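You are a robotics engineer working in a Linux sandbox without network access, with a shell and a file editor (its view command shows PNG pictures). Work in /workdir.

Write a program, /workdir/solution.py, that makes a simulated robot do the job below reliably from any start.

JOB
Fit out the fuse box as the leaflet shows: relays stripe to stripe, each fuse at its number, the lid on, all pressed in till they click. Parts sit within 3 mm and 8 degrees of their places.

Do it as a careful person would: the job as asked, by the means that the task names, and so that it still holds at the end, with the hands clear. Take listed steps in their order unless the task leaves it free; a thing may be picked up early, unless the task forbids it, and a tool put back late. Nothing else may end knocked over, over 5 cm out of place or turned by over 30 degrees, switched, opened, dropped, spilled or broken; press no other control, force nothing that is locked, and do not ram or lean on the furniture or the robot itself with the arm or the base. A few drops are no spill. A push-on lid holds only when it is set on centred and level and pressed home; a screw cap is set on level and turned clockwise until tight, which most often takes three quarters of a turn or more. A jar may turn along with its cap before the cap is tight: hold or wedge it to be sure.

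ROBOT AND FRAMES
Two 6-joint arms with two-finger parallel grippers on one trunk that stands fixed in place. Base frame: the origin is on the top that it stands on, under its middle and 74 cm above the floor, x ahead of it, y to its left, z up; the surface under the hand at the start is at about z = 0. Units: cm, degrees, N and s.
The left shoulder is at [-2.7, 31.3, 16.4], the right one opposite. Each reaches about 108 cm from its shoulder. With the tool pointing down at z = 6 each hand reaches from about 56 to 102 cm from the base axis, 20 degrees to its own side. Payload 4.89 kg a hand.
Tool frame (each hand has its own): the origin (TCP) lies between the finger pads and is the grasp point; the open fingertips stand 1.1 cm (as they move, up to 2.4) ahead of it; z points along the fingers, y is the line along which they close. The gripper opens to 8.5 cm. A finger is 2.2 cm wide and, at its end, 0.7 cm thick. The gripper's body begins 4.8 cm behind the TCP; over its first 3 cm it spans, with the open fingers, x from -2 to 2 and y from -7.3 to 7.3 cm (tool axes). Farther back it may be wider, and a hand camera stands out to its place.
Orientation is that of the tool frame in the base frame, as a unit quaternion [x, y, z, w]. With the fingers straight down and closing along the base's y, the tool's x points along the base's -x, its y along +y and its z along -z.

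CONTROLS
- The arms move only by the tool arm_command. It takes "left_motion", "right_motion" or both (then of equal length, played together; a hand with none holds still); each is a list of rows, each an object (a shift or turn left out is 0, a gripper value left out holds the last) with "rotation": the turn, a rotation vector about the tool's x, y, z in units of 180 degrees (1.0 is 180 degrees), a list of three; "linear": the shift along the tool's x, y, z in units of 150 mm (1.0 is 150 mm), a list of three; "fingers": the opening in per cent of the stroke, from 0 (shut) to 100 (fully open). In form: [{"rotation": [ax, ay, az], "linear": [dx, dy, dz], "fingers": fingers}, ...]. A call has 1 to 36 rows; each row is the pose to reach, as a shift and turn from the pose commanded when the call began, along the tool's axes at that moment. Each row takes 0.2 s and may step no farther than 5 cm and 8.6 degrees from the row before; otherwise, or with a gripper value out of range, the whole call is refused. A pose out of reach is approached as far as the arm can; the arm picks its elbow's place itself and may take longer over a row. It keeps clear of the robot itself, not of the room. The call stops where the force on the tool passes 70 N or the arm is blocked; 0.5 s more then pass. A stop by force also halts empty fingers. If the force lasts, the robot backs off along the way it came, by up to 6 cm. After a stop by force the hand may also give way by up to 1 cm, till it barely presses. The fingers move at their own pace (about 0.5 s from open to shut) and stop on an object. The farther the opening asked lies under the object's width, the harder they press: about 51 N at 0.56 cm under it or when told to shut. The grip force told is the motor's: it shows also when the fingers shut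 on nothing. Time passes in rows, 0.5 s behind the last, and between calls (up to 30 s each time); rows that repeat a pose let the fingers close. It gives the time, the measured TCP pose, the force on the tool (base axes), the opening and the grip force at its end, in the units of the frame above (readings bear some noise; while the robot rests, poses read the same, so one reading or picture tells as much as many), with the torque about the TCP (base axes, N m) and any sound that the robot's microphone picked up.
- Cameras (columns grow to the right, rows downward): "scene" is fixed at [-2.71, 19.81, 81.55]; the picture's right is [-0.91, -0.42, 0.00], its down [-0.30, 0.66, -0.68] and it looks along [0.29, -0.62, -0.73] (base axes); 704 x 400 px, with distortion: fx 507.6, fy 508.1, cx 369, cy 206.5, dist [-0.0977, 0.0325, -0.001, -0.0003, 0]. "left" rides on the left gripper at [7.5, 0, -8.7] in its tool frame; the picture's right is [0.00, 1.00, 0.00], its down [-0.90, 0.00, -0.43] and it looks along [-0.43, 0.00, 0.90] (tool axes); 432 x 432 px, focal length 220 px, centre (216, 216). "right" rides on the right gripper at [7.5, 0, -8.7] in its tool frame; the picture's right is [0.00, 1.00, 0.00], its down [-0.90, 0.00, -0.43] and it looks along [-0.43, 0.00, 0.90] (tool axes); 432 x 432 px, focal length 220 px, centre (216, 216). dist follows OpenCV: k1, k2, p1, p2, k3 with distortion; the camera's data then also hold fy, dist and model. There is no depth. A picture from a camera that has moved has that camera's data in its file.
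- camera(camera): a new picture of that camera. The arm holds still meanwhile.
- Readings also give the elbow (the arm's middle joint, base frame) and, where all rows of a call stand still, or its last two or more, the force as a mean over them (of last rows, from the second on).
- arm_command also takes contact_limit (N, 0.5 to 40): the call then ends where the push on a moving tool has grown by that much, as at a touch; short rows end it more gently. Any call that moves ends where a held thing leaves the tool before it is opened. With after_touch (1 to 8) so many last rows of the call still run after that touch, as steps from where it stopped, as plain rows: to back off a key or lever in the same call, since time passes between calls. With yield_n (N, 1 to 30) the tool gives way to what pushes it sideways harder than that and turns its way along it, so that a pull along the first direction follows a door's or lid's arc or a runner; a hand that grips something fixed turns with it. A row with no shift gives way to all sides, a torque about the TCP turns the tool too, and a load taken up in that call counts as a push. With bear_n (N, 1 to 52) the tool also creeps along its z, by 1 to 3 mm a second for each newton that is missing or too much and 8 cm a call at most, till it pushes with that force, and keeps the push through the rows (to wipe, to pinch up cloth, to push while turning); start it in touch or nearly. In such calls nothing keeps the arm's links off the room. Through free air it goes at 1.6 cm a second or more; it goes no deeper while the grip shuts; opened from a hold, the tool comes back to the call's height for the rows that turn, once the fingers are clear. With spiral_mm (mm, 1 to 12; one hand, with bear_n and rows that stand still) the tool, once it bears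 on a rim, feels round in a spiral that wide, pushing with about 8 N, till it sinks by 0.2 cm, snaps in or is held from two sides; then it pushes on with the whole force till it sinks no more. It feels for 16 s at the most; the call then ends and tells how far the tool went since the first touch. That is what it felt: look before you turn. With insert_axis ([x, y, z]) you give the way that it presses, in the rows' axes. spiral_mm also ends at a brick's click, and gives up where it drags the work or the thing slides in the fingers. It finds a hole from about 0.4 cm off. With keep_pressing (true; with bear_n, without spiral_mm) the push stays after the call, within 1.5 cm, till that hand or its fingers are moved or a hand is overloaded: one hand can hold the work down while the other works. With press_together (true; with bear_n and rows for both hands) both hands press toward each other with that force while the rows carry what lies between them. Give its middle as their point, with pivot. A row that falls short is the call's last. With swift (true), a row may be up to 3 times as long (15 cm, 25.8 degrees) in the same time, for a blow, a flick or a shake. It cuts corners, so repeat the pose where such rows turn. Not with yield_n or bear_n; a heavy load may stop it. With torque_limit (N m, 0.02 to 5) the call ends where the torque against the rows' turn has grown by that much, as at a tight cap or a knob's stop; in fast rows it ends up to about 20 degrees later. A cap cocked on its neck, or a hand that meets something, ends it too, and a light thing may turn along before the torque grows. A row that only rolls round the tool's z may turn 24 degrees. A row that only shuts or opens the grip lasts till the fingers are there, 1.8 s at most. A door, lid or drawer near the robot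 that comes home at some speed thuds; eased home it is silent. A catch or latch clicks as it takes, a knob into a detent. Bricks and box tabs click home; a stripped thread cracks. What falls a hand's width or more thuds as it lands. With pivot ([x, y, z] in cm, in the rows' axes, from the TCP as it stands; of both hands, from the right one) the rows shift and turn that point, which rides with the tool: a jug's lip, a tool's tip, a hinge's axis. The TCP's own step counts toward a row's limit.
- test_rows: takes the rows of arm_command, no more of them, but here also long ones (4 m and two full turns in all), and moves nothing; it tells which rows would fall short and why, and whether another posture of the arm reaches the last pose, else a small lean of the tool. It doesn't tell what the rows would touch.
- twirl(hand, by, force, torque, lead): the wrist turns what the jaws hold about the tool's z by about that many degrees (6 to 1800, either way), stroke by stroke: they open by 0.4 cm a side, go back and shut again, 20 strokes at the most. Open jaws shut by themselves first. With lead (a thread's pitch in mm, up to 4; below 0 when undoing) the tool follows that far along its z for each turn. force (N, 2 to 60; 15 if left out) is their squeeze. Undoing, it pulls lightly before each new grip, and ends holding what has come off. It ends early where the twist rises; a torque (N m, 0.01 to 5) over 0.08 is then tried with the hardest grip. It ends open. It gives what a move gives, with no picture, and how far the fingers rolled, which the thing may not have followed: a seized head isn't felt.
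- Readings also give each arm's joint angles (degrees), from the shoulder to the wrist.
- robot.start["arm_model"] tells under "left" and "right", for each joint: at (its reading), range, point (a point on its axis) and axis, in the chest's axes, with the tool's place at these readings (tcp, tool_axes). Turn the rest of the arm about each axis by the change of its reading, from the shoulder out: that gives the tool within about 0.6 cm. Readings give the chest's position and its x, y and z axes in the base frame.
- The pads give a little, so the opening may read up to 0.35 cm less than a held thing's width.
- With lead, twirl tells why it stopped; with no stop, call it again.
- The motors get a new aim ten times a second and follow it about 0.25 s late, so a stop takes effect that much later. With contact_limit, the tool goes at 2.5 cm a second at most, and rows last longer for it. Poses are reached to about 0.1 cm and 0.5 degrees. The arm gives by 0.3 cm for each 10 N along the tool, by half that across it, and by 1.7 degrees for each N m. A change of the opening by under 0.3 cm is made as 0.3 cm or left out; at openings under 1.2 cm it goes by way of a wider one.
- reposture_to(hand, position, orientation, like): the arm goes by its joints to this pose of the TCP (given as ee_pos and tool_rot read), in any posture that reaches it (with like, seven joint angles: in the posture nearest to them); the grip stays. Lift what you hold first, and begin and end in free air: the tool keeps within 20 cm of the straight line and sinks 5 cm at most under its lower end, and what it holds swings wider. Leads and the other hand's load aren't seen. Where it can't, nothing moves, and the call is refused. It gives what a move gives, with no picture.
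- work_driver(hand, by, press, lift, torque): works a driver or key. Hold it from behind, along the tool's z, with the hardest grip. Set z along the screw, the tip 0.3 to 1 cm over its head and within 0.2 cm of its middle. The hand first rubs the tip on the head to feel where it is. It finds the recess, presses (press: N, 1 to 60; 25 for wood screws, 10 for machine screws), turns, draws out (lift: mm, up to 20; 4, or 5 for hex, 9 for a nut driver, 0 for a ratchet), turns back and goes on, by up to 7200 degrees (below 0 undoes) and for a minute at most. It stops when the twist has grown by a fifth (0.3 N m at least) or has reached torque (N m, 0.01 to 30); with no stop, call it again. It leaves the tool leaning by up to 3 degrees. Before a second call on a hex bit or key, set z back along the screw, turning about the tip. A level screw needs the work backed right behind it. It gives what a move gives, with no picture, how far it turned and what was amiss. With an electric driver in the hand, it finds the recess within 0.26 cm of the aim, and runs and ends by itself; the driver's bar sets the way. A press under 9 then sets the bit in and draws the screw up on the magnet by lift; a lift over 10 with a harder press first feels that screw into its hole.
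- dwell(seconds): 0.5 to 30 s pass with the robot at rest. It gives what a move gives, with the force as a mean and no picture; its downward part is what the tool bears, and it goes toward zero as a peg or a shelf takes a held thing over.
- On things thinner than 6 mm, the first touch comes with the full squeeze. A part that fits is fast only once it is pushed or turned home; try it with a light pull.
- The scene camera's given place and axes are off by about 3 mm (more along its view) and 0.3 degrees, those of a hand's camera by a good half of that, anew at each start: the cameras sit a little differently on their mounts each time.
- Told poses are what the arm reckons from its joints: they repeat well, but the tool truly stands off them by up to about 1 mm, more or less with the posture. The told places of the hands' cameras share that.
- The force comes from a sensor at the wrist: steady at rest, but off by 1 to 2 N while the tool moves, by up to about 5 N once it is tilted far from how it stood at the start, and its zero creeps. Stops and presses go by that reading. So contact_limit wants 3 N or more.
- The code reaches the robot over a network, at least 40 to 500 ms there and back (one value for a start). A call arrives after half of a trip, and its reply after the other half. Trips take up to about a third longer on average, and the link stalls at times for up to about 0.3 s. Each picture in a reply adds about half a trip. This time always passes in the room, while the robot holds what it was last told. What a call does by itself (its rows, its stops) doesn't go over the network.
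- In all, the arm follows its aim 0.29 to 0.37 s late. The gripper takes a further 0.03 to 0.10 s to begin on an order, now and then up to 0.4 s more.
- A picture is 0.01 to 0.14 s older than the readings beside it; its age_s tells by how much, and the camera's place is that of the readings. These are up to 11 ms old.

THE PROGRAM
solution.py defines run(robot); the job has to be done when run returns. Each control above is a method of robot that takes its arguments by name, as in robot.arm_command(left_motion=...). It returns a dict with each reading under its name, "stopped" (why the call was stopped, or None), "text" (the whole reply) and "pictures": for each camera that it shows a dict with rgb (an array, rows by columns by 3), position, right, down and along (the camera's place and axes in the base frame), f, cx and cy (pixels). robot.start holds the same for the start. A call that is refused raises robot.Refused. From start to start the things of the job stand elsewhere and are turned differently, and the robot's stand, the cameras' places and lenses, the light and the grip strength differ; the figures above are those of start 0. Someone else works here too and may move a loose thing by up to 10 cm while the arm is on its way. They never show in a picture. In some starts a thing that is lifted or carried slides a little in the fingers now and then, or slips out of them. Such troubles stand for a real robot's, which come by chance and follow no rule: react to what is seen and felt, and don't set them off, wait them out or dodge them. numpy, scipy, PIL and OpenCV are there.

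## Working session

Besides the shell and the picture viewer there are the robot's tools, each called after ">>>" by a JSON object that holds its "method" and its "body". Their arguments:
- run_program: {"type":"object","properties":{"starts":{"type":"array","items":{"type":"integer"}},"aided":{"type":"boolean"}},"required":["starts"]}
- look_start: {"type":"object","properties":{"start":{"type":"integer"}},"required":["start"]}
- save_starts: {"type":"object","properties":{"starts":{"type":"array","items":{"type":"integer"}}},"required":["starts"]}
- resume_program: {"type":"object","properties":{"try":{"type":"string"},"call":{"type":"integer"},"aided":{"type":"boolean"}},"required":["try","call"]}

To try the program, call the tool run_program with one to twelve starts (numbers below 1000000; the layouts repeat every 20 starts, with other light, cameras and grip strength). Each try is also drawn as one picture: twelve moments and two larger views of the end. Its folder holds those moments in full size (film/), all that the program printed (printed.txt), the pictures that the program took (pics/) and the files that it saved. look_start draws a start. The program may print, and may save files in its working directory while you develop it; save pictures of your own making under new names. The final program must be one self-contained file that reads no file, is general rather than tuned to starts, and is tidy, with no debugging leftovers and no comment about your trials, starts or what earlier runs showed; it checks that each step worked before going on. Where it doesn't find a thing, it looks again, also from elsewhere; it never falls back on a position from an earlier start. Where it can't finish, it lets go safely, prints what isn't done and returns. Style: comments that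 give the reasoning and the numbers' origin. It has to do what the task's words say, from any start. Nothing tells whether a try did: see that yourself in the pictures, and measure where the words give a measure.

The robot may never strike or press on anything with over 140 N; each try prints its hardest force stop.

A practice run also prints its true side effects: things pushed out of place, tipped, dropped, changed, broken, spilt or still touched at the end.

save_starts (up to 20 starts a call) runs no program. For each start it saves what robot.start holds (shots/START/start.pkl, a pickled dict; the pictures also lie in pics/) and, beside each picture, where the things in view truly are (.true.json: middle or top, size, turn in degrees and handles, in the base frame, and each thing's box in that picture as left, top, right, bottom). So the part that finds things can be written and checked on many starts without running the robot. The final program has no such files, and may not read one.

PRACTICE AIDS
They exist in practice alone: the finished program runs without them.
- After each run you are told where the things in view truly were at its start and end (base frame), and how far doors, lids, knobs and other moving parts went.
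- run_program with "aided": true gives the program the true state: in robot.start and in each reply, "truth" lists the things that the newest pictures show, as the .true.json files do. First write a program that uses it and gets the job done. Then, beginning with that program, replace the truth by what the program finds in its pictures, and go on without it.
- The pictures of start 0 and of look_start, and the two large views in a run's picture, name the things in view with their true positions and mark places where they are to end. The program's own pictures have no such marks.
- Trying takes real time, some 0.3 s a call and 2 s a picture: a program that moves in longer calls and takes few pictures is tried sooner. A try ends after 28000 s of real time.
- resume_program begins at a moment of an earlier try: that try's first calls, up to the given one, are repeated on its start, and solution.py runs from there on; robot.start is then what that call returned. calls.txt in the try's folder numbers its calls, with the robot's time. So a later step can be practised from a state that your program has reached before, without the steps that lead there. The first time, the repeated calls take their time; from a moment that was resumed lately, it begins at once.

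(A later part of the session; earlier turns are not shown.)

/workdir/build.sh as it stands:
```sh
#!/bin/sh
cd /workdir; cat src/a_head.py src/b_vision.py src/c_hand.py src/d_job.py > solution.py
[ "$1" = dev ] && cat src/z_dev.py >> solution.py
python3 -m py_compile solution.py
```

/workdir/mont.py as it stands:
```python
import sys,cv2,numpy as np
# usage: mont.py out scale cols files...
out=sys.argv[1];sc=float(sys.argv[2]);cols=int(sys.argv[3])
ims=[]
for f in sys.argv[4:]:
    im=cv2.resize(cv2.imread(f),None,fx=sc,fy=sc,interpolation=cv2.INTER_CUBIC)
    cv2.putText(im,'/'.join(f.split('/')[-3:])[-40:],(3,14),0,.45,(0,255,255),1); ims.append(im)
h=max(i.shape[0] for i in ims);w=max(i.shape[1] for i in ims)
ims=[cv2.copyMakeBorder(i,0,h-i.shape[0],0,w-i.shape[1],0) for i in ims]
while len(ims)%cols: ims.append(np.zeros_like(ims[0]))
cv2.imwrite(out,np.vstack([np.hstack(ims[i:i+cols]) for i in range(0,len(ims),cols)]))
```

```bash
cd /workdir && cat src/c_hand.py && cat src/d_job.py && cat src/z_dev.py
```

```text
# ----------------------------------------------------------------------------------------- the hand

OPEN = 8.5


class Hand:
    """The right hand. Every move is reckoned from the measured pose, so errors don't add up."""

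    def __init__(self, robot):
        self.robot, self.reading = robot, robot.start
        self.mount_error = np.zeros(3)
        self.column = np.array(robot.start["arm_model"]["right"]["point"][0][:2])    # the arm's first axis

    @property
    def pose(self):
        T = pose(self.reading["right_ee_pos"])
        T[:3, :3] = Rotation.from_quat(self.reading["right_tool_rot"]).as_matrix()
        return T

    @property
    def opening(self):
        return self.reading["right_width"]

    def look(self):
        picture = self.robot.camera(camera="right")["pictures"]["right"]
        return View(picture, self.pose, self.opening, self.mount_error)

    def rows(self, poses, fingers=None):
        steps = [inv(self.pose) @ T for T in poses]
        grip = {} if fingers is None else {"fingers": fingers / OPEN * 100}
        return [{"linear": (D[:3, 3] / 15).tolist(), "rotation": (rotvec_of(D) / 180).tolist(), **grip} for D in steps]

    def command(self, rows, **options):
        self.reading = self.robot.arm_command(right_motion=rows, **options)

    def reaches(self, poses):
        return "fall short" not in self.robot.test_rows(right_motion=self.rows(poses))["text"]

    def move(self, *goals, step=4.0, fingers=None, **options):
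        """Go straight from goal to goal, in rows of step and 8 degrees at most. False if stopped."""
        poses, start = [], self.pose
        for goal in goals:
            shift, turn = (inv(start) @ goal)[:3, 3], rotvec_of(inv(start) @ goal)
            n = int(np.ceil(max(np.linalg.norm(shift) / step, np.linalg.norm(turn) / 8, 1)))
            poses += [start @ pose(shift * k / n, turn * k / n) for k in range(1, n + 1)]
            start = goal
        poses += poses[-1:]    # one more row lets the lagging arm catch up
        if len(poses) > 36:
            return (self.move(poses[30], step=step, fingers=fingers, **options) and self.move(*poses[31:-1], step=step, fingers=fingers, **options))
        self.command(self.rows(poses, fingers), **options)
        return not self.reading["stopped"]

    def grip(self, opening):
        self.command([{"fingers": opening / OPEN * 100}] * 2)

    def route(self, start, goal, level):
        """Waypoints up to a level, across and down.

        The wrist would meet the arm's own column on a chord close by it, so longer ways bend out
        to 28 cm from it, and the tool has its new bearing by then.
        """
        up, over = (at_level(T, max(T[2, 3], level)) for T in (start, goal))
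        way = [up, over, goal]
        if apart(start, goal) > 8:
            via = (up[:3, 3] + over[:3, 3]) / 2
            radial = via[:2] - self.column
            via[:2] = self.column + radial * max(1, 28 / np.linalg.norm(radial))
            way.insert(1, pose(via - over[:3, 3]) @ over)
        return way

    def travel(self, goal, level, fingers=None):
        """Go to a goal by way of a level, and take out what the long move is off by. False if stopped."""
        if not self.move(*self.route(self.pose, goal, level), fingers=fingers):
            return False
        return apart(self.pose, goal) < 0.08 or self.move(goal)

    def press_in(self, down, force, spiral):
        """Bear down along a direction, feeling round for the way in, and push. True if it clicked."""
        self.command([{"linear": [0, 0, 0]}] * 3, bear_n=force, spiral_mm=spiral,
                     insert_axis=(self.pose[:3, :3].T @ down).tolist())
        return "snap" in self.reading.get("heard", "")


# ------------------------------------------------------------------------------------------ the job

DOWN = np.array([0.0, 0.0, -1.0])
# Views of the table within the right arm's reach: ahead and to both sides, then from in between and
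# nearer, then from high up and farther out.
LOOKOUTS = [tool_pose(p, 0, 12) for p in ((33, -45, 22), (28, -68, 24), (28, -22, 20),
                                          (31, -33, 17), (31, -57, 17), (24, -78, 20), (22, -12, 24),
                                          (44, -18, 34), (44, -45, 36), (44, -72, 34))]


class Job:
    def __init__(self, robot):
        self.hand = Hand(robot)
        self.box = None
        self.seen = []    # parts that wait to be fitted
        self.fitted = []

    @property
    def table(self):
        return self.box[2, 3] - PANEL_HEIGHT

    @property
    def travel_level(self):
        """A held part's blades, 4.2 under the tool, then clear the seated relays by 2 cm."""
        return self.box[2, 3] + RELAY.seated + 6.2

    # ---- looking

    def views(self, lookouts):
        """Go to each of the lookouts that is in reach, and look."""
        for lookout in lookouts:
            level = max(lookout[2, 3], 20)
            if self.hand.reaches(self.hand.route(self.hand.pose, lookout, level)):
                self.hand.travel(lookout, level, fingers=OPEN)
                yield self.hand.look()

    def calibrate(self):
        for view in self.views(LOOKOUTS):
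            error = mount_error(view)
            if error is not None:
                self.hand.mount_error = error
                return
        raise Unfinished("the hand camera doesn't show the fingers")

    def survey_box(self):
        """Find the box, measure it from close above, and return the slots' numbers."""
        for view in self.views(LOOKOUTS):
            rough = find_box(view)
            if rough is None:
                continue
            for close in self.views([rough @ tool_pose((2, 0, height), 0, 10) for height in (7, 10)]):
                box = box_at(close, rough)
                numbers = box is not None and read_numbers(close, box)
                if numbers:
                    self.box = box
                    return numbers
        raise Unfinished("no fuse box with readable numbers was found")

    def note_parts(self, view, kind, around, reach):
        """Remember the parts of a kind that a picture shows outside the box."""
        for part in find_parts(view, kind, at_level(around, self.table + kind.stored), reach):
            in_box = (abs((inv(self.box) @ part.frame)[:2, 3]) < np.add(PANEL_HALF, 1)).all()
            known = [other for other in self.seen if other.kind is kind and apart(other.frame, part.frame) < 1.5]
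            if not in_box and all(part.score > other.score for other in known):
                self.seen = [other for other in self.seen if other not in known] + [part]

    def candidates(self, place):
        """Yield the parts seen that belong at a place; when none is left, look from one lookout after another."""
        nearest_first = sorted(LOOKOUTS[:3], key=lambda lookout: apart(lookout, self.hand.pose))
        views = self.views(nearest_first + LOOKOUTS[3:])
        while True:
            fitting = [part for part in self.seen if part.name == place.name]
            if fitting:
                best = max(fitting, key=lambda part: part.score)
                self.seen.remove(best)
                yield best
                continue
            view = next(views, None)
            if view is None:
                return
            self.note_parts(view, place.kind, view.middle(self.table + place.kind.stored), 22)

    # ---- picking up

    def plan_grip(self, part, place):
        """The tool's pose in the part's frame, and the place's frame, such that both are in reach.

        Near the arm's column the wrist has to lean outwards. It leans about the line along which
        the fingers close, so the pads stay flat on the part. Fuses and the lid fit both ways round.
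        """
        kind, hand = part.kind, self.hand
        options = []
        for lean, flip, turn in product((0,) * (kind is LID) + (10, 15, 25, 38, 48), (0, 180), (0,) if kind is RELAY else (0, 180)):
            # The pads are taken to bear 1.5 cm ahead of the tool's origin.
            grip = tool_pose((0, 0, -kind.pinch), flip, lean) @ pose((0, 0, -1.5))
            seat = place.frame @ turned((0, 0, 0), turn)
            yaws = np.array([yaw_of(part.frame @ grip), yaw_of(seat @ grip)])
            options.append((abs(yaws).sum() + abs(yaws[0] - yaws[1]) + 2 * lean, grip, seat))
        for _, grip, seat in sorted(options, key=lambda option: option[0]):
            take, put = part.frame @ grip, seat @ grip
            way = hand.route(hand.pose, lifted(take, -0.3), self.travel_level)
            if hand.reaches(way + hand.route(take, lifted(put, -0.3), self.carry_level(kind, grip))):
                return grip, seat
        return None, None

    def carry_level(self, kind, grip):
        """The tool's level at which a held part clears the seated relays by 2 cm."""
        return self.box[2, 3] + RELAY.seated + 2.0 + kind.height + grip[2, 3]

    def look_closely(self, part, grip):
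        """Look at a part from 4.5 cm over its grip, and follow it if it has been moved. None if it is gone."""
        kind = part.kind
        for _ in range(3):
            self.hand.travel(lifted(part.frame @ grip, 4.5), self.travel_level, fingers=kind.gap)
            view = self.hand.look()
            found = PART_AT[kind](view, part.frame)
            if found is None or found.name != part.name:
                self.note_parts(view, kind, part.frame, 14)
                return None
            if abs(wrapped(yaw_of(found.frame) - yaw_of(part.frame))) > 90 and kind is not RELAY:
                found.frame = found.frame @ turned((0, 0, 0), 180)
            if apart(found.frame, part.frame) < 0.5 and abs(wrapped(yaw_of(found.frame) - yaw_of(part.frame))) < 6:
                return found
            part = found
        return None

    def holds(self, kind):
        """The pads give, so the opening may read 0.35 cm under the width."""
        return -0.35 < self.hand.opening - kind.width < 0.25

    def pick(self, place):
        """Take a part for a place. Returns the part and the tool's pose that will seat it."""
        hand = self.hand
        for _, part in zip(range(6), self.candidates(place)):
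            grip, seat = self.plan_grip(part, place)
            part = grip is not None and self.look_closely(part, grip)
            if not part:
                continue
            take = part.frame @ grip
            if hand.move(lifted(take, 2.5), take, step=1.5, contact_limit=8):
                hand.grip(0)
                if self.holds(part.kind):
                    # Shutting centres the part and squares it; along the pads it is where it was seen.
                    grip[[0, 2], 3] = (inv(part.frame) @ hand.pose)[[0, 2], 3]
                    return part, grip, seat
                hand.grip(part.kind.gap)
            hand.move(lifted(hand.pose, 4.5), step=1.5)
            self.seen.append(part)
        raise Unfinished(f"the {place.name} couldn't be found and gripped")

    # ---- putting in

    def insert(self, kind, seated):
        """From above its place, press the held part in till it clicks. seated is the tool's pose then."""
        hand = self.hand
        # The blades go in by 1.1 cm; the rest is for a part that has slid down in the fingers.
        hover = lifted(seated, 2.8)
        for force, spiral in ((42, 5), (50, 7), (52, 9)):
            hand.move(hover, step=1.0, contact_limit=8)
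            if self.holds(kind) and hand.press_in(DOWN, force, spiral):
                return True
        return False

    def sits_at(self, view, place):
        """Where a part's print is seen in the box, or None if it isn't within 3 mm and 8 degrees of its place."""
        score, frame = read_print(view, place.kind, place.name, place.frame, (0,) if place.kind is RELAY else (0, 180))
        print("sits", place.name, round(score, 2), (frame - place.frame)[:2, 3].round(2))
        return frame if score > 0.45 else None

    def fit(self, place):
        hand, kind = self.hand, place.kind
        part, grip, seat = self.pick(place)
        hand.move(lifted(hand.pose, 2), step=0.7)
        hand.travel(lifted(seat @ grip, 5 if kind is LID else 3.5), self.carry_level(kind, grip))
        if not self.holds(kind):
            raise Unfinished(f"the {place.name} slipped out of the fingers")
        if not self.insert(kind, seat @ grip):
            raise Unfinished(f"the {place.name} didn't click in")
        hand.grip(kind.gap)
        hand.move(lifted(hand.pose, 5), step=2)
        view = hand.look()
        if kind is LID:
            lid = lid_at(view, place.frame)
            print("lid", lid and (lid.score, (lid.frame - place.frame)[:2, 3].round(2)))
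        elif self.sits_at(view, place) is None:
            raise Unfinished(f"the {place.name} isn't seen in its place")
        self.fitted.append(place)

    def lid_place(self):
        """Check all parts once more, with the hand turned as it will hold the lid.

        A quarter turn of the wrist shifts the tool's true place by up to 4 mm. The parts show that
        shift, and the lid's place gets it too.
        """
        for yaw in (-90, 90):
            lookout = self.box @ tool_pose((0, 0, 9.7), yaw)
            for view in self.views([lookout]):
                frames = [self.sits_at(view, place) for place in self.fitted]
                shifts = [(frame - place.frame)[:3, 3] for frame, place in zip(frames, self.fitted) if frame is not None]
                if len(shifts) == len(self.fitted):
                    return Part("lid", LID, pose(np.median(shifts, 0)) @ self.box @ turned((0, 0, LID.seated), yaw))
        raise Unfinished("not all parts are seen in their places")

    def work(self):
        self.calibrate()
        numbers = self.survey_box()
        places = [Part(name, RELAY, self.box @ pose((*p, RELAY.seated))) for name, p in zip(RELAY_ORDER, RELAY_PLACES)]
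        places += [Part(f"fuse {n}", FUSE, self.box @ pose((*p, FUSE.seated))) for n, p in zip(numbers, FUSE_PLACES)]
        for place in places:
            self.fit(place)
        self.fit(self.lid_place())


def run(robot):
    job = Job(robot)
    try:
        job.work()
        print("Done: three relays, six fuses and the lid have clicked in.")
    except Unfinished as why:
        print("Not done:", why)
    job.hand.move(at_level(job.hand.pose, 24))


# ---- dev only
import builtins, pickle, time
np.set_printoptions(precision=2, suppress=True, linewidth=200)
def print(*a):
    with open('log.txt', 'a') as f: builtins.print(*a, file=f)
    if str(a[0]).startswith(('Done', 'Not', '!!')): builtins.print(*a)
_n = [0]
_look, _command, _reaches, _fit, _plan, _closely = Hand.look, Hand.command, Hand.reaches, Job.fit, Job.plan_grip, Job.look_closely
def look(self):
    o = self.robot.camera(camera="right"); _n[0] += 1
    o['reading'] = {k: v for k, v in self.reading.items() if k not in ('truth', 'pictures')}; o['err'] = self.mount_error
    pickle.dump(o, open(f'v{_n[0]:02d}.pkl', 'wb')); cv2.imwrite(f'v{_n[0]:02d}.png', o['pictures']['right']['rgb'][..., ::-1])
    print(f'  look v{_n[0]:02d}', self.pose[:3, 3])
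    return View(o['pictures']['right'], self.pose, self.opening, self.mount_error)
_c = [0]
def command(self, rows, **o):
    goal = self.pose @ pose(np.array(rows[-1].get('linear', (0, 0, 0))) * 15)
    _command(self, rows, **o); r = self.reading
    extra = {k: v for k, v in r.items() if not k.startswith(('left', 'right', 'chest', 'head', 'stopped')) and k not in ('text', 'truth', 'pictures', 'clock')}
    print(f'  {r["clock"]:.0f}s n{len(rows)}', self.pose[:3, 3], 'err', (self.pose - goal)[:3, 3], 'F', r['right_ft_force'], 'w', r['right_width'], list(o)[:1] or '', extra or '', (r['stopped'] or '')[27:90])
def reaches(self, poses):
    t = self.robot.test_rows(right_motion=self.rows(poses))["text"]
    if 'fall short' in t: print('  test', t[:150])
    return 'fall short' not in t
def fit(self, place):
    print('==', place.name); return _fit(self, place)
def plan(self, part, place):
    g, s = _plan(self, part, place)
    print('  plan', part.name, part.frame[:3, 3], round(yaw_of(part.frame)), round(part.score, 2), g is not None and ('lean', round(np.degrees(np.arccos(-g[2, 2]))), 'yaws', round(yaw_of(part.frame @ g)), round(yaw_of(s @ g))))
    return g, s
def closely(self, part, grip):
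    p = _closely(self, part, grip); print('  close', p and (p.name, p.frame[:3, 3], round(yaw_of(p.frame), 1), round(p.score, 2))); return p
Hand.look, Hand.command, Hand.reaches, Job.fit, Job.plan_grip, Job.look_closely = look, command, reaches, fit, plan, closely
```

```bash
cd /workdir && ./build.sh dev
```

```text
(no output)
```

>>> {"method": "run_program", "body": {"starts": [16]}}

```text
start 16: the program ran to its end; ended at 373 s after 189 calls; force stops 0; side effects: none; picture: runs/011_start16/film.png
truly, at the start (base frame, cm): orange fuse middle [16.9, -27.3, 2.3], turned -90.0 degrees; yellow fuse middle [16.9, -17.7, 2.3], turned -90.0 degrees; blue fuse middle [23.1, -22.5, 2.3], turned -90.0 degrees; green fuse middle [16.9, -22.5, 2.3], turned -90.0 degrees; brown fuse middle [23.1, -27.3, 2.3], turned -90.0 degrees; red fuse middle [23.1, -17.7, 2.3], turned -90.0 degrees; black relay middle [14.5, -62.5, 2.6], turned -90.0 degrees; grey relay middle [14.5, -74.5, 2.6], turned -90.0 degrees; black relay middle [14.5, -68.5, 2.6], turned -90.0 degrees; fuse box lid middle [27.6, -70.4, 3.3], turned -106.0 degrees; ball mast middle [26.5, 3.0, 5.3], turned -90.0 degrees; brass finial middle [27.5, 10.0, 2.1], turned -90.0 degrees; vane arrow middle [35.0, 19.5, 2.5], turned -90.0 degrees; vane bearing middle [18.5, 3.0, 0.5], turned -90.0 degrees; compass cover middle [20.0, 10.0, 0.6], turned -90.0 degrees; east arm middle [27.9, 24.2, 4.3], turned -90.0 degrees
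truly, at the end (base frame, cm): orange fuse middle [27.8, -38.3, 4.9], turned -90.0 degrees; yellow fuse middle [27.8, -41.0, 4.9], turned -90.0 degrees; blue fuse middle [27.8, -43.7, 4.9], turned -90.0 degrees; green fuse middle [27.8, -46.4, 4.9], turned -90.0 degrees; brown fuse middle [27.8, -49.1, 4.9], turned -90.0 degrees; red fuse middle [27.8, -51.8, 4.9], turned -90.0 degrees; black relay middle [33.5, -39.7, 5.2], turned -90.0 degrees; grey relay middle [33.5, -45.0, 5.2], turned -89.0 degrees; black relay middle [33.5, -50.4, 5.2], turned -90.0 degrees; fuse box lid middle [30.0, -45.0, 6.9], turned -90.0 degrees; leaflet middle [50.1, -45.0, 13.3], turned -90.0 degrees; ball mast middle [26.5, 3.0, 5.3], turned -90.0 degrees; brass finial middle [27.5, 10.0, 2.1], turned -90.0 degrees; vane arrow middle [35.0, 19.5, 2.5], turned -90.0 degrees; vane bearing middle [18.5, 3.0, 0.5], turned -90.0 degrees; compass cover middle [20.0, 10.0, 0.6], turned -90.0 degrees
Done: three relays, six fuses and the lid have clicked in.
```

```bash
cd /workdir && cat runs/011_start16/log.txt; ls runs/011_start16
```

```text
  4s n14 [ 33.   -44.96  22.06] err [0.   0.04 0.06] F [1.1, 0.5, -0.9] w 8.51   
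  look v01 [ 33.   -44.96  22.06]
  6s n4 [ 33.02 -45.07  21.98] err [ 0.02 -0.07 -0.02] F [0.2, 1.0, -0.8] w 8.51   
  look v02 [ 33.02 -45.07  21.98]
rough [0.56, 0.28]
box 0.62 [ 29.98 -45.09   4.3 ] -0.0
  11s n6 [ 32.01 -45.08  11.31] err [0.03 0.01 0.01] F [-0.2, 0.5, -0.3] w 8.51   
  look v03 [ 32.01 -45.08  11.31]
box 0.57 [ 29.98 -45.03   4.3 ] -0.0
numbers [0.79 0.86 0.84 0.8  0.87 0.85] [0.12 0.18 0.03 0.13 0.22 0.12]
== black relay
  15s n6 [ 32.98 -45.01  21.97] err [-0.02 -0.01 -0.03] F [0.2, 0.5, -0.7] w 8.51   
  look v04 [ 32.98 -45.01  21.97]
  plan black relay [ 14.42 -62.54   4.4 ] -1 0.88 ('lean', 10, 'yaws', -1, 0)
  22s n12 [ 14.74 -62.52   9.33] err [ 0.06  0.02 -0.05] F [0.4, 0.2, -0.3] w 4.14   
  look v05 [ 14.74 -62.52   9.33]
  close ('black relay', array([ 14.42, -62.51,   4.4 ]), np.float64(-0.0), 0.85)
  25s n5 [ 14.73 -62.52   4.88] err [ 0.05 -0.01  0.  ] F [0.3, 0.0, -0.5] w 4.14 ['contact_limit']  
  26s n2 [ 14.73 -62.52   4.89] err [0.   0.   0.01] F [0.2, -0.4, 0.1] w 2.81   
  28s n4 [ 14.72 -62.5    6.9 ] err [-0.01  0.02  0.01] F [0.9, 0.1, -2.1] w 2.81   
  31s n13 [ 33.74 -39.62  11.04] err [-0.1   0.01  0.05] F [1.2, 0.0, -0.6] w 2.81   
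  32s n2 [ 33.86 -39.62  10.93] err [ 0.02  0.01 -0.06] F [0.3, 0.5, -0.4] w 2.81   
  33s n2 [ 33.88 -39.64  10.35] err [ 0.04 -0.01  0.06] F [0.6, 0.4, -1.0] w 2.81 ['contact_limit']  
  44s n3 [ 33.74 -39.73   7.51] err [-0.14 -0.09 -2.84] F [0.4, 0.9, 0.4] w 2.81 ['bear_n'] {'the right tool went since the first touch': [-0.03, -0.13, -0.74], 'heard': 'snap'} d): it sank and bears again, or is held from two sides; the com
  45s n2 [ 33.74 -39.73   7.5 ] err [ 0.    0.   -0.01] F [0.3, 0.5, -0.4] w 4.14   
  47s n4 [ 33.7  -39.69  12.49] err [-0.04  0.04 -0.01] F [-0.3, 0.1, -0.5] w 4.14   
  look v06 [ 33.7  -39.69  12.49]
sits black relay 0.91 [-0.1  -0.05]
== grey relay
  49s n7 [ 33.08 -45.05  21.99] err [ 0.08 -0.05 -0.01] F [0.5, 0.7, -0.8] w 8.51   
  50s n2 [ 32.96 -45.05  21.98] err [-0.04 -0.05 -0.02] F [0.2, 1.2, -0.7] w 8.51   
  look v07 [ 32.96 -45.05  21.98]
  56s n10 [ 27.9  -21.99  19.98] err [-0.1   0.01 -0.02] F [0.9, -0.6, -1.0] w 8.51   
  57s n2 [ 28.   -21.97  19.96] err [ 0.    0.03 -0.04] F [0.7, -0.1, -1.0] w 8.51   
  look v08 [ 28.   -21.97  19.96]
  64s n17 [ 28.16 -68.    24.06] err [0.16 0.   0.06] F [0.8, 0.7, -0.6] w 8.51   
  66s n2 [ 27.99 -68.03  23.93] err [-0.01 -0.03 -0.07] F [0.8, 0.1, -1.2] w 8.51   
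  look v09 [ 27.99 -68.03  23.93]
  plan grey relay [ 14.52 -74.54   4.4 ] 1 0.89 ('lean', 10, 'yaws', 1, 0)
  72s n9 [ 14.76 -74.51   9.43] err [-0.02  0.02  0.05] F [0.3, 0.2, -0.7] w 4.03   
  look v10 [ 14.76 -74.51   9.43]
  close ('grey relay', array([ 14.44, -74.54,   4.4 ]), np.float64(0.0), 0.85)
  75s n5 [ 14.74 -74.52   4.85] err [ 0.04  0.02 -0.03] F [0.9, 1.1, -0.6] w 4.03 ['contact_limit']  
  76s n2 [ 14.74 -74.52   4.86] err [0.   0.   0.01] F [1.3, 0.6, -0.1] w 2.81   
  78s n4 [ 14.76 -74.5    6.88] err [0.02 0.02 0.02] F [0.0, 0.0, -2.0] w 2.81   
  81s n14 [ 33.9  -45.16  10.83] err [ 0.07 -0.13 -0.13] F [0.7, 0.1, -0.8] w 2.81   
  83s n2 [ 33.89 -44.96  10.92] err [ 0.06  0.07 -0.04] F [0.5, -0.3, -1.8] w 2.81   
  84s n2 [ 33.78 -45.02  10.26] err [-0.05  0.01 -0.  ] F [0.5, 0.3, -0.6] w 2.81 ['contact_limit']  
  92s n3 [ 33.84 -44.85   7.88] err [ 0.06  0.17 -2.38] F [0.8, -1.5, -0.5] w 2.81 ['bear_n'] {'the right tool went since the first touch': [0.08, 0.16, -0.42]} d): it sank and bears again, or is held from two sides; the com
  93s n4 [ 33.82 -44.84   7.89] err [-0.01  0.19 -2.37] F [-0.7, -0.5, -0.1] w 2.81 ['contact_limit']  d): the force on the tool changed by as much as was asked; the 
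  111s n3 [ 34.08 -44.83   7.92] err [0.26 0.01 0.03] F [-8.6, -3.2, 8.9] w 2.81 ['bear_n'] {'the right tool went since the first touch': [0.23, 0.02, 0.03]} 
  112s n4 [ 33.99 -44.84   7.98] err [ 0.16  0.19 -2.28] F [-1.7, -3.6, -1.0] w 2.81 ['contact_limit']  d): the force on the tool changed by as much as was asked; the 
  118s n3 [ 33.91 -45.02   7.54] err [-0.08 -0.18 -0.44] F [0.9, 0.6, -0.7] w 2.81 ['bear_n'] {'the right tool went since the first touch': [-0.07, -0.16, -0.45], 'heard': 'snap'} d): it sank and bears again, or is held from two sides; the com
  120s n2 [ 33.91 -45.04   7.61] err [ 0.   -0.02  0.07] F [0.7, 0.5, -0.6] w 4.14   
  121s n4 [ 33.9  -45.04  12.62] err [-0.01  0.    0.01] F [0.8, 0.5, -1.5] w 4.14   
  look v11 [ 33.9  -45.04  12.62]
sits grey relay 0.88 [0.1 0. ]
== black relay
  plan black relay [ 14.49 -68.55   4.4 ] 0 0.91 ('lean', 10, 'yaws', 0, 0)
  124s n11 [ 14.83 -68.6    9.26] err [ 0.08 -0.05 -0.12] F [0.1, -0.7, -1.4] w 4.14   
  126s n2 [ 14.71 -68.54   9.37] err [-0.04  0.01 -0.01] F [0.5, -0.6, -1.1] w 4.14   
  look v12 [ 14.71 -68.54   9.37]
  close ('black relay', array([ 14.44, -68.52,   4.4 ]), np.float64(-0.0), 0.83)
  129s n5 [ 14.71 -68.56   4.89] err [ 0.01 -0.04  0.01] F [0.1, 0.7, -0.5] w 4.14 ['contact_limit']  
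  130s n2 [ 14.71 -68.56   4.89] err [0. 0. 0.] F [-0.1, 0.2, -0.6] w 2.81   
  132s n4 [ 14.71 -68.5    6.9 ] err [0.   0.06 0.01] F [0.5, 0.8, -1.9] w 2.81   
  135s n12 [ 33.84 -50.52  10.95] err [ 0.04 -0.09 -0.04] F [0.5, -0.2, -1.3] w 2.81   
  136s n2 [ 33.8  -50.4   11.03] err [-0.    0.03  0.04] F [0.6, -0.4, -1.6] w 2.81   
  137s n2 [ 33.83 -50.4   10.25] err [ 0.03  0.03 -0.04] F [0.5, 0.4, -0.7] w 2.81 ['contact_limit']  
  146s n3 [ 33.68 -50.36   7.49] err [-0.15  0.04 -2.76] F [1.9, -1.1, 1.4] w 2.81 ['bear_n'] {'the right tool went since the first touch': [-0.07, 0.02, -0.72], 'heard': 'snap'} d): it sank and bears again, or is held from two sides; the com
  148s n2 [ 33.67 -50.35   7.48] err [-0.01  0.01 -0.01] F [0.5, 0.1, -0.2] w 4.14   
  150s n4 [ 33.63 -50.35  12.48] err [-0.04  0.    0.  ] F [0.3, -0.1, -1.5] w 4.14   
  look v13 [ 33.63 -50.35  12.48]
sits black relay 0.93 [-0.1   0.05]
== fuse 40
  152s n7 [ 32.96 -45.05  22.05] err [-0.04 -0.05  0.05] F [0.7, 0.3, -0.4] w 8.51   
  look v14 [ 32.96 -45.05  22.05]
  test right hand would fall short: row 4, 5 (row 4: the arm would meet the robot's body; short by 8.9 cm and 0.0 degrees; another posture of the arm reaches
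  test right hand would fall short: row 4, 5 (row 4: the arm would meet the robot's body; short by 7.7 cm and 0.0 degrees; another posture of the arm reaches
  test right hand would fall short: row 4 (row 4: the arm would meet the robot's body; short by 4.0 cm and 0.0 degrees; another posture of the arm reaches th
  plan fuse 40 [ 16.98 -27.46   4.  ] 0 0.88 ('lean', 38, 'yaws', 0, 0)
  158s n13 [ 17.84 -27.48   8.88] err [-0.06 -0.02 -0.  ] F [1.1, -0.3, -1.7] w 2.01   
  look v15 [ 17.84 -27.48   8.88]
  close ('fuse 40', array([ 16.88, -27.31,   4.  ]), np.float64(-0.0), 0.78)
  161s n5 [ 17.84 -27.32   4.41] err [ 0.04 -0.01  0.03] F [0.8, -0.3, -1.2] w 2.01 ['contact_limit']  
  162s n2 [ 17.84 -27.32   4.4 ] err [ 0.    0.   -0.01] F [1.2, -0.1, -1.2] w 0.91   
  164s n4 [ 17.86 -27.34   6.31] err [ 0.02 -0.02 -0.09] F [0.9, 0.1, -2.3] w 0.91   
  167s n11 [ 28.78 -38.29  10.55] err [-0.02 -0.01  0.05] F [1.6, 0.6, -1.6] w 0.91   
  168s n2 [ 28.72 -38.26   9.81] err [-0.08  0.02  0.01] F [1.2, 0.0, -1.4] w 0.91 ['contact_limit']  
  174s n3 [ 28.8  -38.24   6.95] err [ 0.08  0.02 -2.86] F [0.9, 0.5, 0.2] w 0.91 ['bear_n'] {'the right tool went since the first touch': [0.04, 0.03, -0.84], 'heard': 'snap'} d): it sank and bears again, or is held from two sides; the com
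  175s n2 [ 28.8  -38.24   6.95] err [0. 0. 0.] F [1.2, 0.2, -1.5] w 1.98   
  177s n4 [ 28.8  -38.26  11.95] err [-0.   -0.02 -0.  ] F [1.3, 0.0, -2.5] w 1.98   
  look v16 [ 28.8  -38.26  11.95]
sits fuse 40 0.88 [0.   0.05]
== fuse 20
  180s n9 [ 33.04 -44.96  21.99] err [ 0.04  0.04 -0.01] F [-0.2, 0.8, -0.9] w 8.47   
  look v17 [ 33.04 -44.96  21.99]
  184s n10 [ 27.93 -22.07  20.01] err [-0.07 -0.07  0.01] F [0.2, -0.2, -0.7] w 8.47   
  185s n2 [ 28.   -21.97  20.01] err [0.   0.03 0.01] F [0.2, 0.4, -0.4] w 8.47   
  look v18 [ 28.   -21.97  20.01]
  plan fuse 20 [ 16.96 -17.8    4.  ] 1 0.86 ('lean', 10, 'yaws', 1, 0)
  189s n8 [ 17.12 -17.86   9.21] err [-0.1  -0.06  0.03] F [0.0, 0.7, -0.2] w 2.01   
  190s n2 [ 17.29 -17.74   9.15] err [ 0.07  0.06 -0.03] F [0.3, -0.6, -0.4] w 2.01   
  look v19 [ 17.29 -17.74   9.15]
  close ('fuse 20', array([ 16.86, -17.74,   4.  ]), np.float64(0.0), 0.79)
  193s n5 [ 17.11 -17.79   4.7 ] err [-0.01 -0.05  0.02] F [0.1, 0.9, 0.3] w 2.01 ['contact_limit']  
  195s n2 [ 17.11 -17.79   4.7 ] err [0. 0. 0.] F [0.6, 1.4, 0.3] w 0.91   
  196s n4 [ 17.1  -17.8    6.69] err [-0.01 -0.01 -0.01] F [0.3, 0.3, -1.9] w 0.91   
  200s n12 [ 28.   -40.94  10.88] err [-0.08  0.04  0.08] F [0.6, -0.4, 0.2] w 0.91   
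  201s n2 [ 28.11 -41.02  10.75] err [ 0.03 -0.04 -0.05] F [0.5, 0.6, -0.4] w 0.91   
  202s n2 [ 28.08 -40.94  10.11] err [-0.    0.04  0.01] F [0.1, -0.1, -0.3] w 0.91 ['contact_limit']  
  207s n3 [ 28.03 -40.94   7.28] err [-0.05  0.   -2.83] F [0.5, -0.7, 0.1] w 0.91 ['bear_n'] {'the right tool went since the first touch': [-0.02, 0.02, -0.88], 'heard': 'snap'} d): it sank and bears again, or is held from two sides; the com
  208s n2 [ 28.03 -40.95   7.27] err [ 0.   -0.01 -0.01] F [0.9, -1.6, -0.9] w 1.98   
  210s n4 [ 28.02 -40.96  12.24] err [-0.01 -0.01 -0.03] F [0.1, 0.3, -1.0] w 1.98   
  look v20 [ 28.02 -40.96  12.24]
sits fuse 20 0.71 [-0.05  0.  ]
== fuse 60
  plan fuse 60 [ 23.16 -22.72   4.  ] 0 0.92 ('lean', 10, 'yaws', 0, 0)
  213s n11 [ 23.38 -22.73   9.27] err [-0.04 -0.01  0.09] F [0.0, -0.1, -0.8] w 1.98   
  look v21 [ 23.38 -22.73   9.27]
  close ('fuse 60', array([ 23.06, -22.52,   4.  ]), np.float64(-0.0), 0.9)
  216s n5 [ 23.41 -22.49   4.65] err [ 0.09  0.03 -0.03] F [0.7, 0.0, -0.5] w 1.98 ['contact_limit']  
  218s n2 [ 23.41 -22.5    4.65] err [ 0.   -0.01  0.  ] F [0.2, 0.2, -0.9] w 0.91   
  219s n4 [ 23.41 -22.49   6.7 ] err [0.   0.01 0.05] F [0.7, 0.6, -1.2] w 0.91   
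  222s n11 [ 28.18 -43.67  10.68] err [-0.    0.01 -0.07] F [1.2, 0.5, -0.8] w 0.91   
  224s n2 [ 28.21 -43.68  10.02] err [ 0.03 -0.   -0.03] F [0.3, 0.9, -0.7] w 0.91 ['contact_limit']  
  228s n3 [ 28.16 -43.67   7.23] err [-0.05  0.01 -2.79] F [-0.2, -0.5, 1.4] w 0.91 ['bear_n'] {'the right tool went since the first touch': [-0.02, 0.0, -0.86], 'heard': 'snap'} d): it sank and bears again, or is held from two sides; the com
  230s n2 [ 28.16 -43.69   7.23] err [ 0.   -0.02  0.  ] F [0.2, -1.7, -0.8] w 1.98   
  232s n4 [ 28.16 -43.65  12.2 ] err [ 0.    0.04 -0.03] F [-0.1, 0.3, -1.4] w 1.98   
  look v22 [ 28.16 -43.65  12.2 ]
sits fuse 60 0.9 [0. 0.]
== fuse 30
  plan fuse 30 [ 16.93 -22.56   4.  ] 0 0.82 ('lean', 10, 'yaws', 0, 0)
  235s n12 [ 17.18 -22.56   9.11] err [-0.01 -0.   -0.07] F [0.8, 0.2, -0.6] w 1.98   
  look v23 [ 17.18 -22.56   9.11]
  close ('fuse 30', array([ 16.85, -22.54,   4.  ]), np.float64(-0.0), 0.81)
  238s n5 [ 17.15 -22.53   4.67] err [ 0.04  0.01 -0.01] F [-0.1, 0.3, -0.3] w 1.98 ['contact_limit']  
  239s n2 [ 17.15 -22.53   4.67] err [0. 0. 0.] F [0.0, 0.6, -0.2] w 0.91   
  241s n4 [ 17.11 -22.53   6.68] err [-0.04  0.    0.01] F [0.5, 0.6, -1.6] w 0.91   
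  245s n14 [ 28.03 -46.38  10.8 ] err [-0.1  -0.    0.03] F [0.3, 0.1, -0.3] w 0.91   
  246s n2 [ 28.21 -46.41  10.81] err [ 0.08 -0.03  0.04] F [0.1, 0.3, -0.8] w 0.91   
  247s n2 [ 28.11 -46.38  10.05] err [-0.02 -0.   -0.02] F [-0.2, 0.7, -0.7] w 0.91 ['contact_limit']  
  255s n3 [ 28.08 -46.36   7.27] err [-0.03  0.02 -2.78] F [-0.2, 0.1, 0.8] w 0.91 ['bear_n'] {'the right tool went since the first touch': [-0.04, 0.01, -0.93], 'heard': 'snap'} d): it sank and bears again, or is held from two sides; the com
  256s n2 [ 28.08 -46.37   7.27] err [ 0.   -0.01  0.  ] F [0.8, -0.3, -0.7] w 1.98   
  258s n4 [ 28.03 -46.35  12.28] err [-0.05  0.02  0.01] F [0.2, 0.2, -1.6] w 1.98   
  look v24 [ 28.03 -46.35  12.28]
sits fuse 30 0.91 [-0.05  0.  ]
== fuse 70
  plan fuse 70 [ 23.07 -27.36   4.  ] -2 0.78 ('lean', 10, 'yaws', -2, 0)
  261s n12 [ 23.34 -27.4    9.18] err [ 0.01 -0.03  0.  ] F [0.3, 0.1, -0.5] w 1.98   
  look v25 [ 23.34 -27.4    9.18]
  close ('fuse 70', array([ 23.07, -27.33,   4.  ]), np.float64(1.0), 0.74)
  264s n5 [ 23.36 -27.28   4.67] err [ 0.03  0.04 -0.01] F [0.2, 0.1, -0.2] w 1.98 ['contact_limit']  
  266s n2 [ 23.36 -27.28   4.68] err [0.   0.   0.01] F [-0.2, 0.2, 0.1] w 0.91   
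  268s n4 [ 23.33 -27.28   6.64] err [-0.03 -0.   -0.04] F [0.8, 0.4, -1.6] w 0.91   
  271s n12 [ 28.2  -49.12  10.85] err [ 0.07 -0.04  0.07] F [0.5, 0.2, -0.8] w 0.91   
  272s n2 [ 28.12 -49.04  10.77] err [-0.01  0.04 -0.01] F [0.6, 0.7, -0.2] w 0.91   
  273s n2 [ 28.12 -49.06  10.07] err [-0.01  0.02 -0.01] F [0.4, 0.8, -0.5] w 0.91 ['contact_limit']  
  278s n3 [ 28.1  -49.06   7.26] err [-0.02  0.   -2.81] F [-0.1, 1.2, 1.6] w 0.91 ['bear_n'] {'the right tool went since the first touch': [0.01, -0.01, -0.83], 'heard': 'snap'} d): it sank and bears again, or is held from two sides; the com
  280s n2 [ 28.1  -49.08   7.26] err [ 0.   -0.02  0.  ] F [0.5, -0.8, -1.0] w 1.98   
  281s n4 [ 28.09 -49.06  12.22] err [-0.01  0.02 -0.04] F [1.0, 0.3, -1.6] w 1.98   
  look v26 [ 28.09 -49.06  12.22]
sits fuse 70 0.89 [-0.05 -0.05]
== fuse 50
  plan fuse 50 [ 23.12 -17.77   4.  ] 0 0.86 ('lean', 10, 'yaws', 0, 0)
  285s n13 [ 23.33 -17.83   9.28] err [-0.05 -0.06  0.1 ] F [0.3, 0.4, -0.5] w 1.98   
  look v27 [ 23.33 -17.83   9.28]
  close ('fuse 50', array([ 23.1 , -17.72,   4.  ]), np.float64(-0.0), 0.81)
  288s n5 [ 23.36 -17.7    4.74] err [0.   0.02 0.06] F [0.8, 1.0, -0.2] w 1.98 ['contact_limit']  
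  290s n2 [ 23.36 -17.7    4.74] err [0. 0. 0.] F [0.7, 1.3, -0.3] w 0.91   
  291s n4 [ 23.38 -17.72   6.68] err [ 0.02 -0.02 -0.06] F [0.2, 0.7, -1.7] w 0.91   
  295s n14 [ 28.04 -51.75  10.89] err [-0.06  0.03  0.05] F [0.8, 1.0, -0.2] w 0.91   
  296s n2 [ 28.13 -51.74  10.12] err [ 0.03  0.04 -0.02] F [0.6, 0.5, -0.5] w 0.91 ['contact_limit']  
  302s n3 [ 28.09 -51.77   7.32] err [-0.04 -0.03 -2.8 ] F [0.4, 0.9, 1.9] w 0.91 ['bear_n'] {'the right tool went since the first touch': [-0.03, -0.01, -0.89], 'heard': 'snap'} d): it sank and bears again, or is held from two sides; the com
  303s n2 [ 28.1  -51.78   7.32] err [ 0.01 -0.01  0.  ] F [0.6, -0.3, -0.2] w 1.98   
  305s n4 [ 28.08 -51.79  12.28] err [-0.02 -0.01 -0.04] F [0.6, 0.1, -1.4] w 1.98   
  look v28 [ 28.08 -51.79  12.28]
sits fuse 50 0.9 [0. 0.]
  309s n17 [ 30.02 -45.06  14.04] err [ 0.04 -0.03  0.04] F [0.2, 0.3, -0.4] w 8.51   
  look v29 [ 30.02 -45.06  14.04]
sits black relay 0.9 [-0.15 -0.3 ]
sits grey relay 0.89 [-0.05 -0.25]
sits black relay 0.93 [-0.25 -0.2 ]
sits fuse 40 0.89 [-0.1 -0.2]
sits fuse 20 0.7 [-0.15 -0.2 ]
sits fuse 60 0.88 [-0.15 -0.2 ]
sits fuse 30 0.9 [-0.15 -0.2 ]
sits fuse 70 0.93 [-0.15 -0.2 ]
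sits fuse 50 0.9 [-0.15 -0.25]
== lid
  314s n16 [ 32.94 -44.97  21.95] err [-0.06  0.03 -0.05] F [0.0, 0.2, -1.1] w 8.51   
  look v30 [ 32.94 -44.97  21.95]
  plan lid [ 19.42 -61.22   6.5 ] 91 0.6 ('lean', 0, 'yaws', -89, -90)
  320s n19 [ 19.41 -61.21  11.81] err [-0.01  0.01  0.01] F [0.7, 0.3, 0.3] w 4.52   
  look v31 [ 19.41 -61.21  11.81]
  close None
  test right hand would fall short: row 4, 5 (row 4: the arm would meet the robot's body; short by 6.1 cm and 0.0 degrees; another posture of the arm reaches
  test right hand would fall short: row 4, 5 (row 4: the arm would meet the robot's body; short by 6.1 cm and 0.0 degrees; another posture of the arm reaches
  plan lid [ 24.48 -33.01   6.5 ] 0 0.53 ('lean', 10, 'yaws', 0, -90)
  327s n20 [ 24.73 -32.97  11.97] err [-0.01  0.04  0.19] F [0.6, -0.2, -0.7] w 4.52   
  look v32 [ 24.73 -32.97  11.97]
  close None
  332s n16 [ 27.86 -68.07  24.  ] err [-0.14 -0.07 -0.  ] F [1.0, 1.0, -0.9] w 8.51   
  333s n2 [ 28.06 -68.03  23.99] err [ 0.06 -0.03 -0.01] F [0.2, 0.3, -1.5] w 8.51   
  look v33 [ 28.06 -68.03  23.99]
  plan lid [ 27.56 -70.42   6.5 ] 74 0.92 ('lean', 0, 'yaws', 74, 90)
  340s n13 [ 27.51 -70.41  11.82] err [-0.05  0.01  0.02] F [0.4, -0.6, -0.4] w 4.52   
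  look v34 [ 27.51 -70.41  11.82]
  close ('lid', array([ 27.4 , -70.41,   6.5 ]), np.float64(75.0), 0.93)
  343s n5 [ 27.4  -70.42   7.26] err [ 0.   -0.01 -0.04] F [-0.1, 1.4, 0.1] w 4.52 ['contact_limit']  
  344s n2 [ 27.37 -70.35   7.27] err [-0.03  0.07  0.01] F [0.0, 1.2, 0.5] w 1.6   
  346s n4 [ 27.35 -70.32   9.27] err [-0.02  0.03  0.  ] F [-0.7, 0.6, -2.1] w 1.6   
  349s n12 [ 29.7  -45.22  15.96] err [-0.13 -0.04  0.09] F [0.6, 0.2, -1.5] w 1.6   
  350s n2 [ 29.88 -45.18  15.89] err [ 0.05 -0.    0.02] F [0.0, -0.2, -1.7] w 1.6   
  352s n4 [ 29.8  -45.2   13.64] err [-0.03 -0.02 -0.03] F [0.0, 0.0, -1.0] w 1.6 ['contact_limit']  
  368s n3 [ 29.98 -45.06  10.84] err [ 0.18  0.14 -2.8 ] F [1.8, -1.0, -1.5] w 1.6 ['bear_n'] {'the right tool went since the first touch': [0.1, 0.08, -0.19], 'heard': 'snap'} d): it sank and bears again, or is held from two sides; the com
  370s n2 [ 29.98 -45.06  10.84] err [0. 0. 0.] F [-0.1, 0.7, 0.3] w 4.52   
  372s n4 [ 29.99 -45.05  15.81] err [ 0.01  0.01 -0.03] F [0.4, 0.0, -1.5] w 4.52   
  look v35 [ 29.99 -45.05  15.81]
lid (0.8732082843780518, array([-0.03,  0.21]))
Done: three relays, six fuses and the lid have clicked in.
  373s n4 [ 29.96 -45.04  23.99] err [-0.03  0.01 -0.01] F [-0.5, -0.3, -0.6] w 4.52   
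calls.txt
film
film.png
log.txt
pics
printed.txt
solution.py
v01.pkl
v01.png
v02.pkl
v02.png
v03.pkl
v03.png
v04.pkl
v04.png
v05.pkl
v05.png
v06.pkl
v06.png
v07.pkl
v07.png
v08.pkl
v08.png
v09.pkl
v09.png
v10.pkl
v10.png
v11.pkl
v11.png
v12.pkl
v12.png
v13.pkl
v13.png
v14.pkl
v14.png
v15.pkl
v15.png
v16.pkl
v16.png
v17.pkl
v17.png
v18.pkl
v18.png
v19.pkl
v19.png
v20.pkl
v20.png
v21.pkl
v21.png
v22.pkl
v22.png
v23.pkl
v23.png
v24.pkl
v24.png
v25.pkl
v25.png
v26.pkl
v26.png
v27.pkl
v27.png
v28.pkl
v28.png
v29.pkl
v29.png
v30.pkl
v30.png
v31.pkl
v31.png
v32.pkl
v32.png
v33.pkl
v33.png
v34.pkl
v34.png
v35.pkl
v35.png
```

View /workdir/runs/011_start16/film.png

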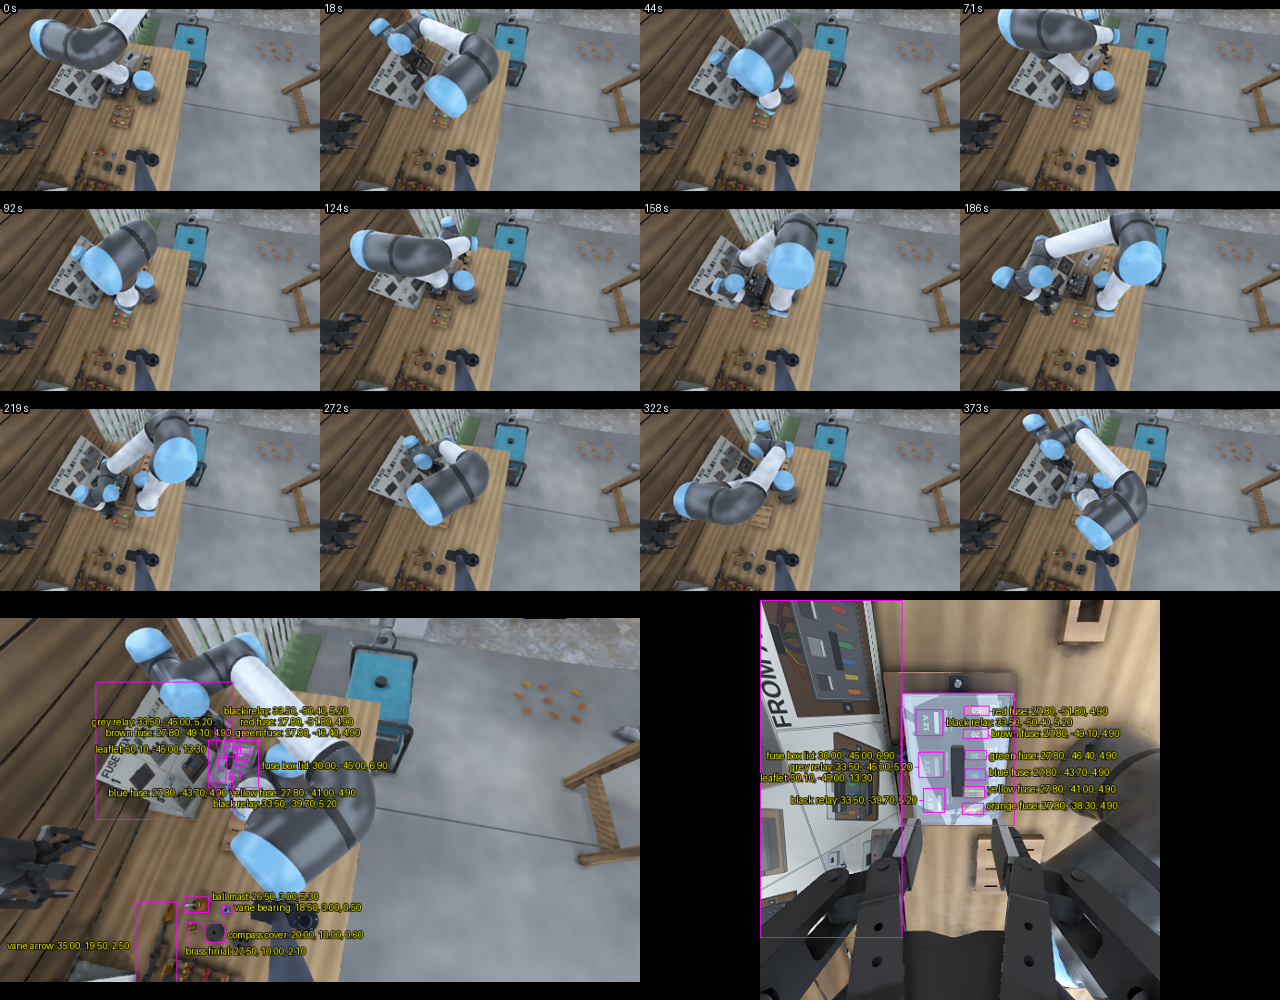

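```bash
cd /workdir && cat t.py && R=runs/011_start16 && python3 mont.py /tmp/m.png 1 3 $R/v30.png $R/v31.png $R/v32.png $R/v29.png $R/v34.png $R/v35.png; grep -n "spiral" $R/calls.txt | cut -c1-300 | head -5
```

```text
import pickle,time,sys
exec(open('/workdir/src/a_head.py').read()); exec(open('/workdir/src/b_vision.py').read())
np.set_printoptions(precision=2,suppress=True,linewidth=200)
def ld(f,err=np.zeros(3)):
    o=pickle.load(open(f,'rb')); r=o['reading']
    T=np.eye(4);T[:3,:3]=Rotation.from_quat(r['right_tool_rot']).as_matrix();T[:3,3]=r['right_ee_pos']
    v=View(o['pictures']['right'],T,r['right_width'],o.get('err',err)); v.o=o; return v
_m={}
def lc(s,n,run='009'):
    d=f'/workdir/runs/{run}_start{s}'
    if d not in _m: _m[d]=mount_error(ld(d+'/s0.pkl'))
    return ld(f'{d}/{n}.pkl',_m[d])
def sh(p): return f"{p.name}({p.frame[0,3]:.2f},{p.frame[1,3]:.2f},{yaw_of(p.frame):.1f}|{p.score:.2f})"
```

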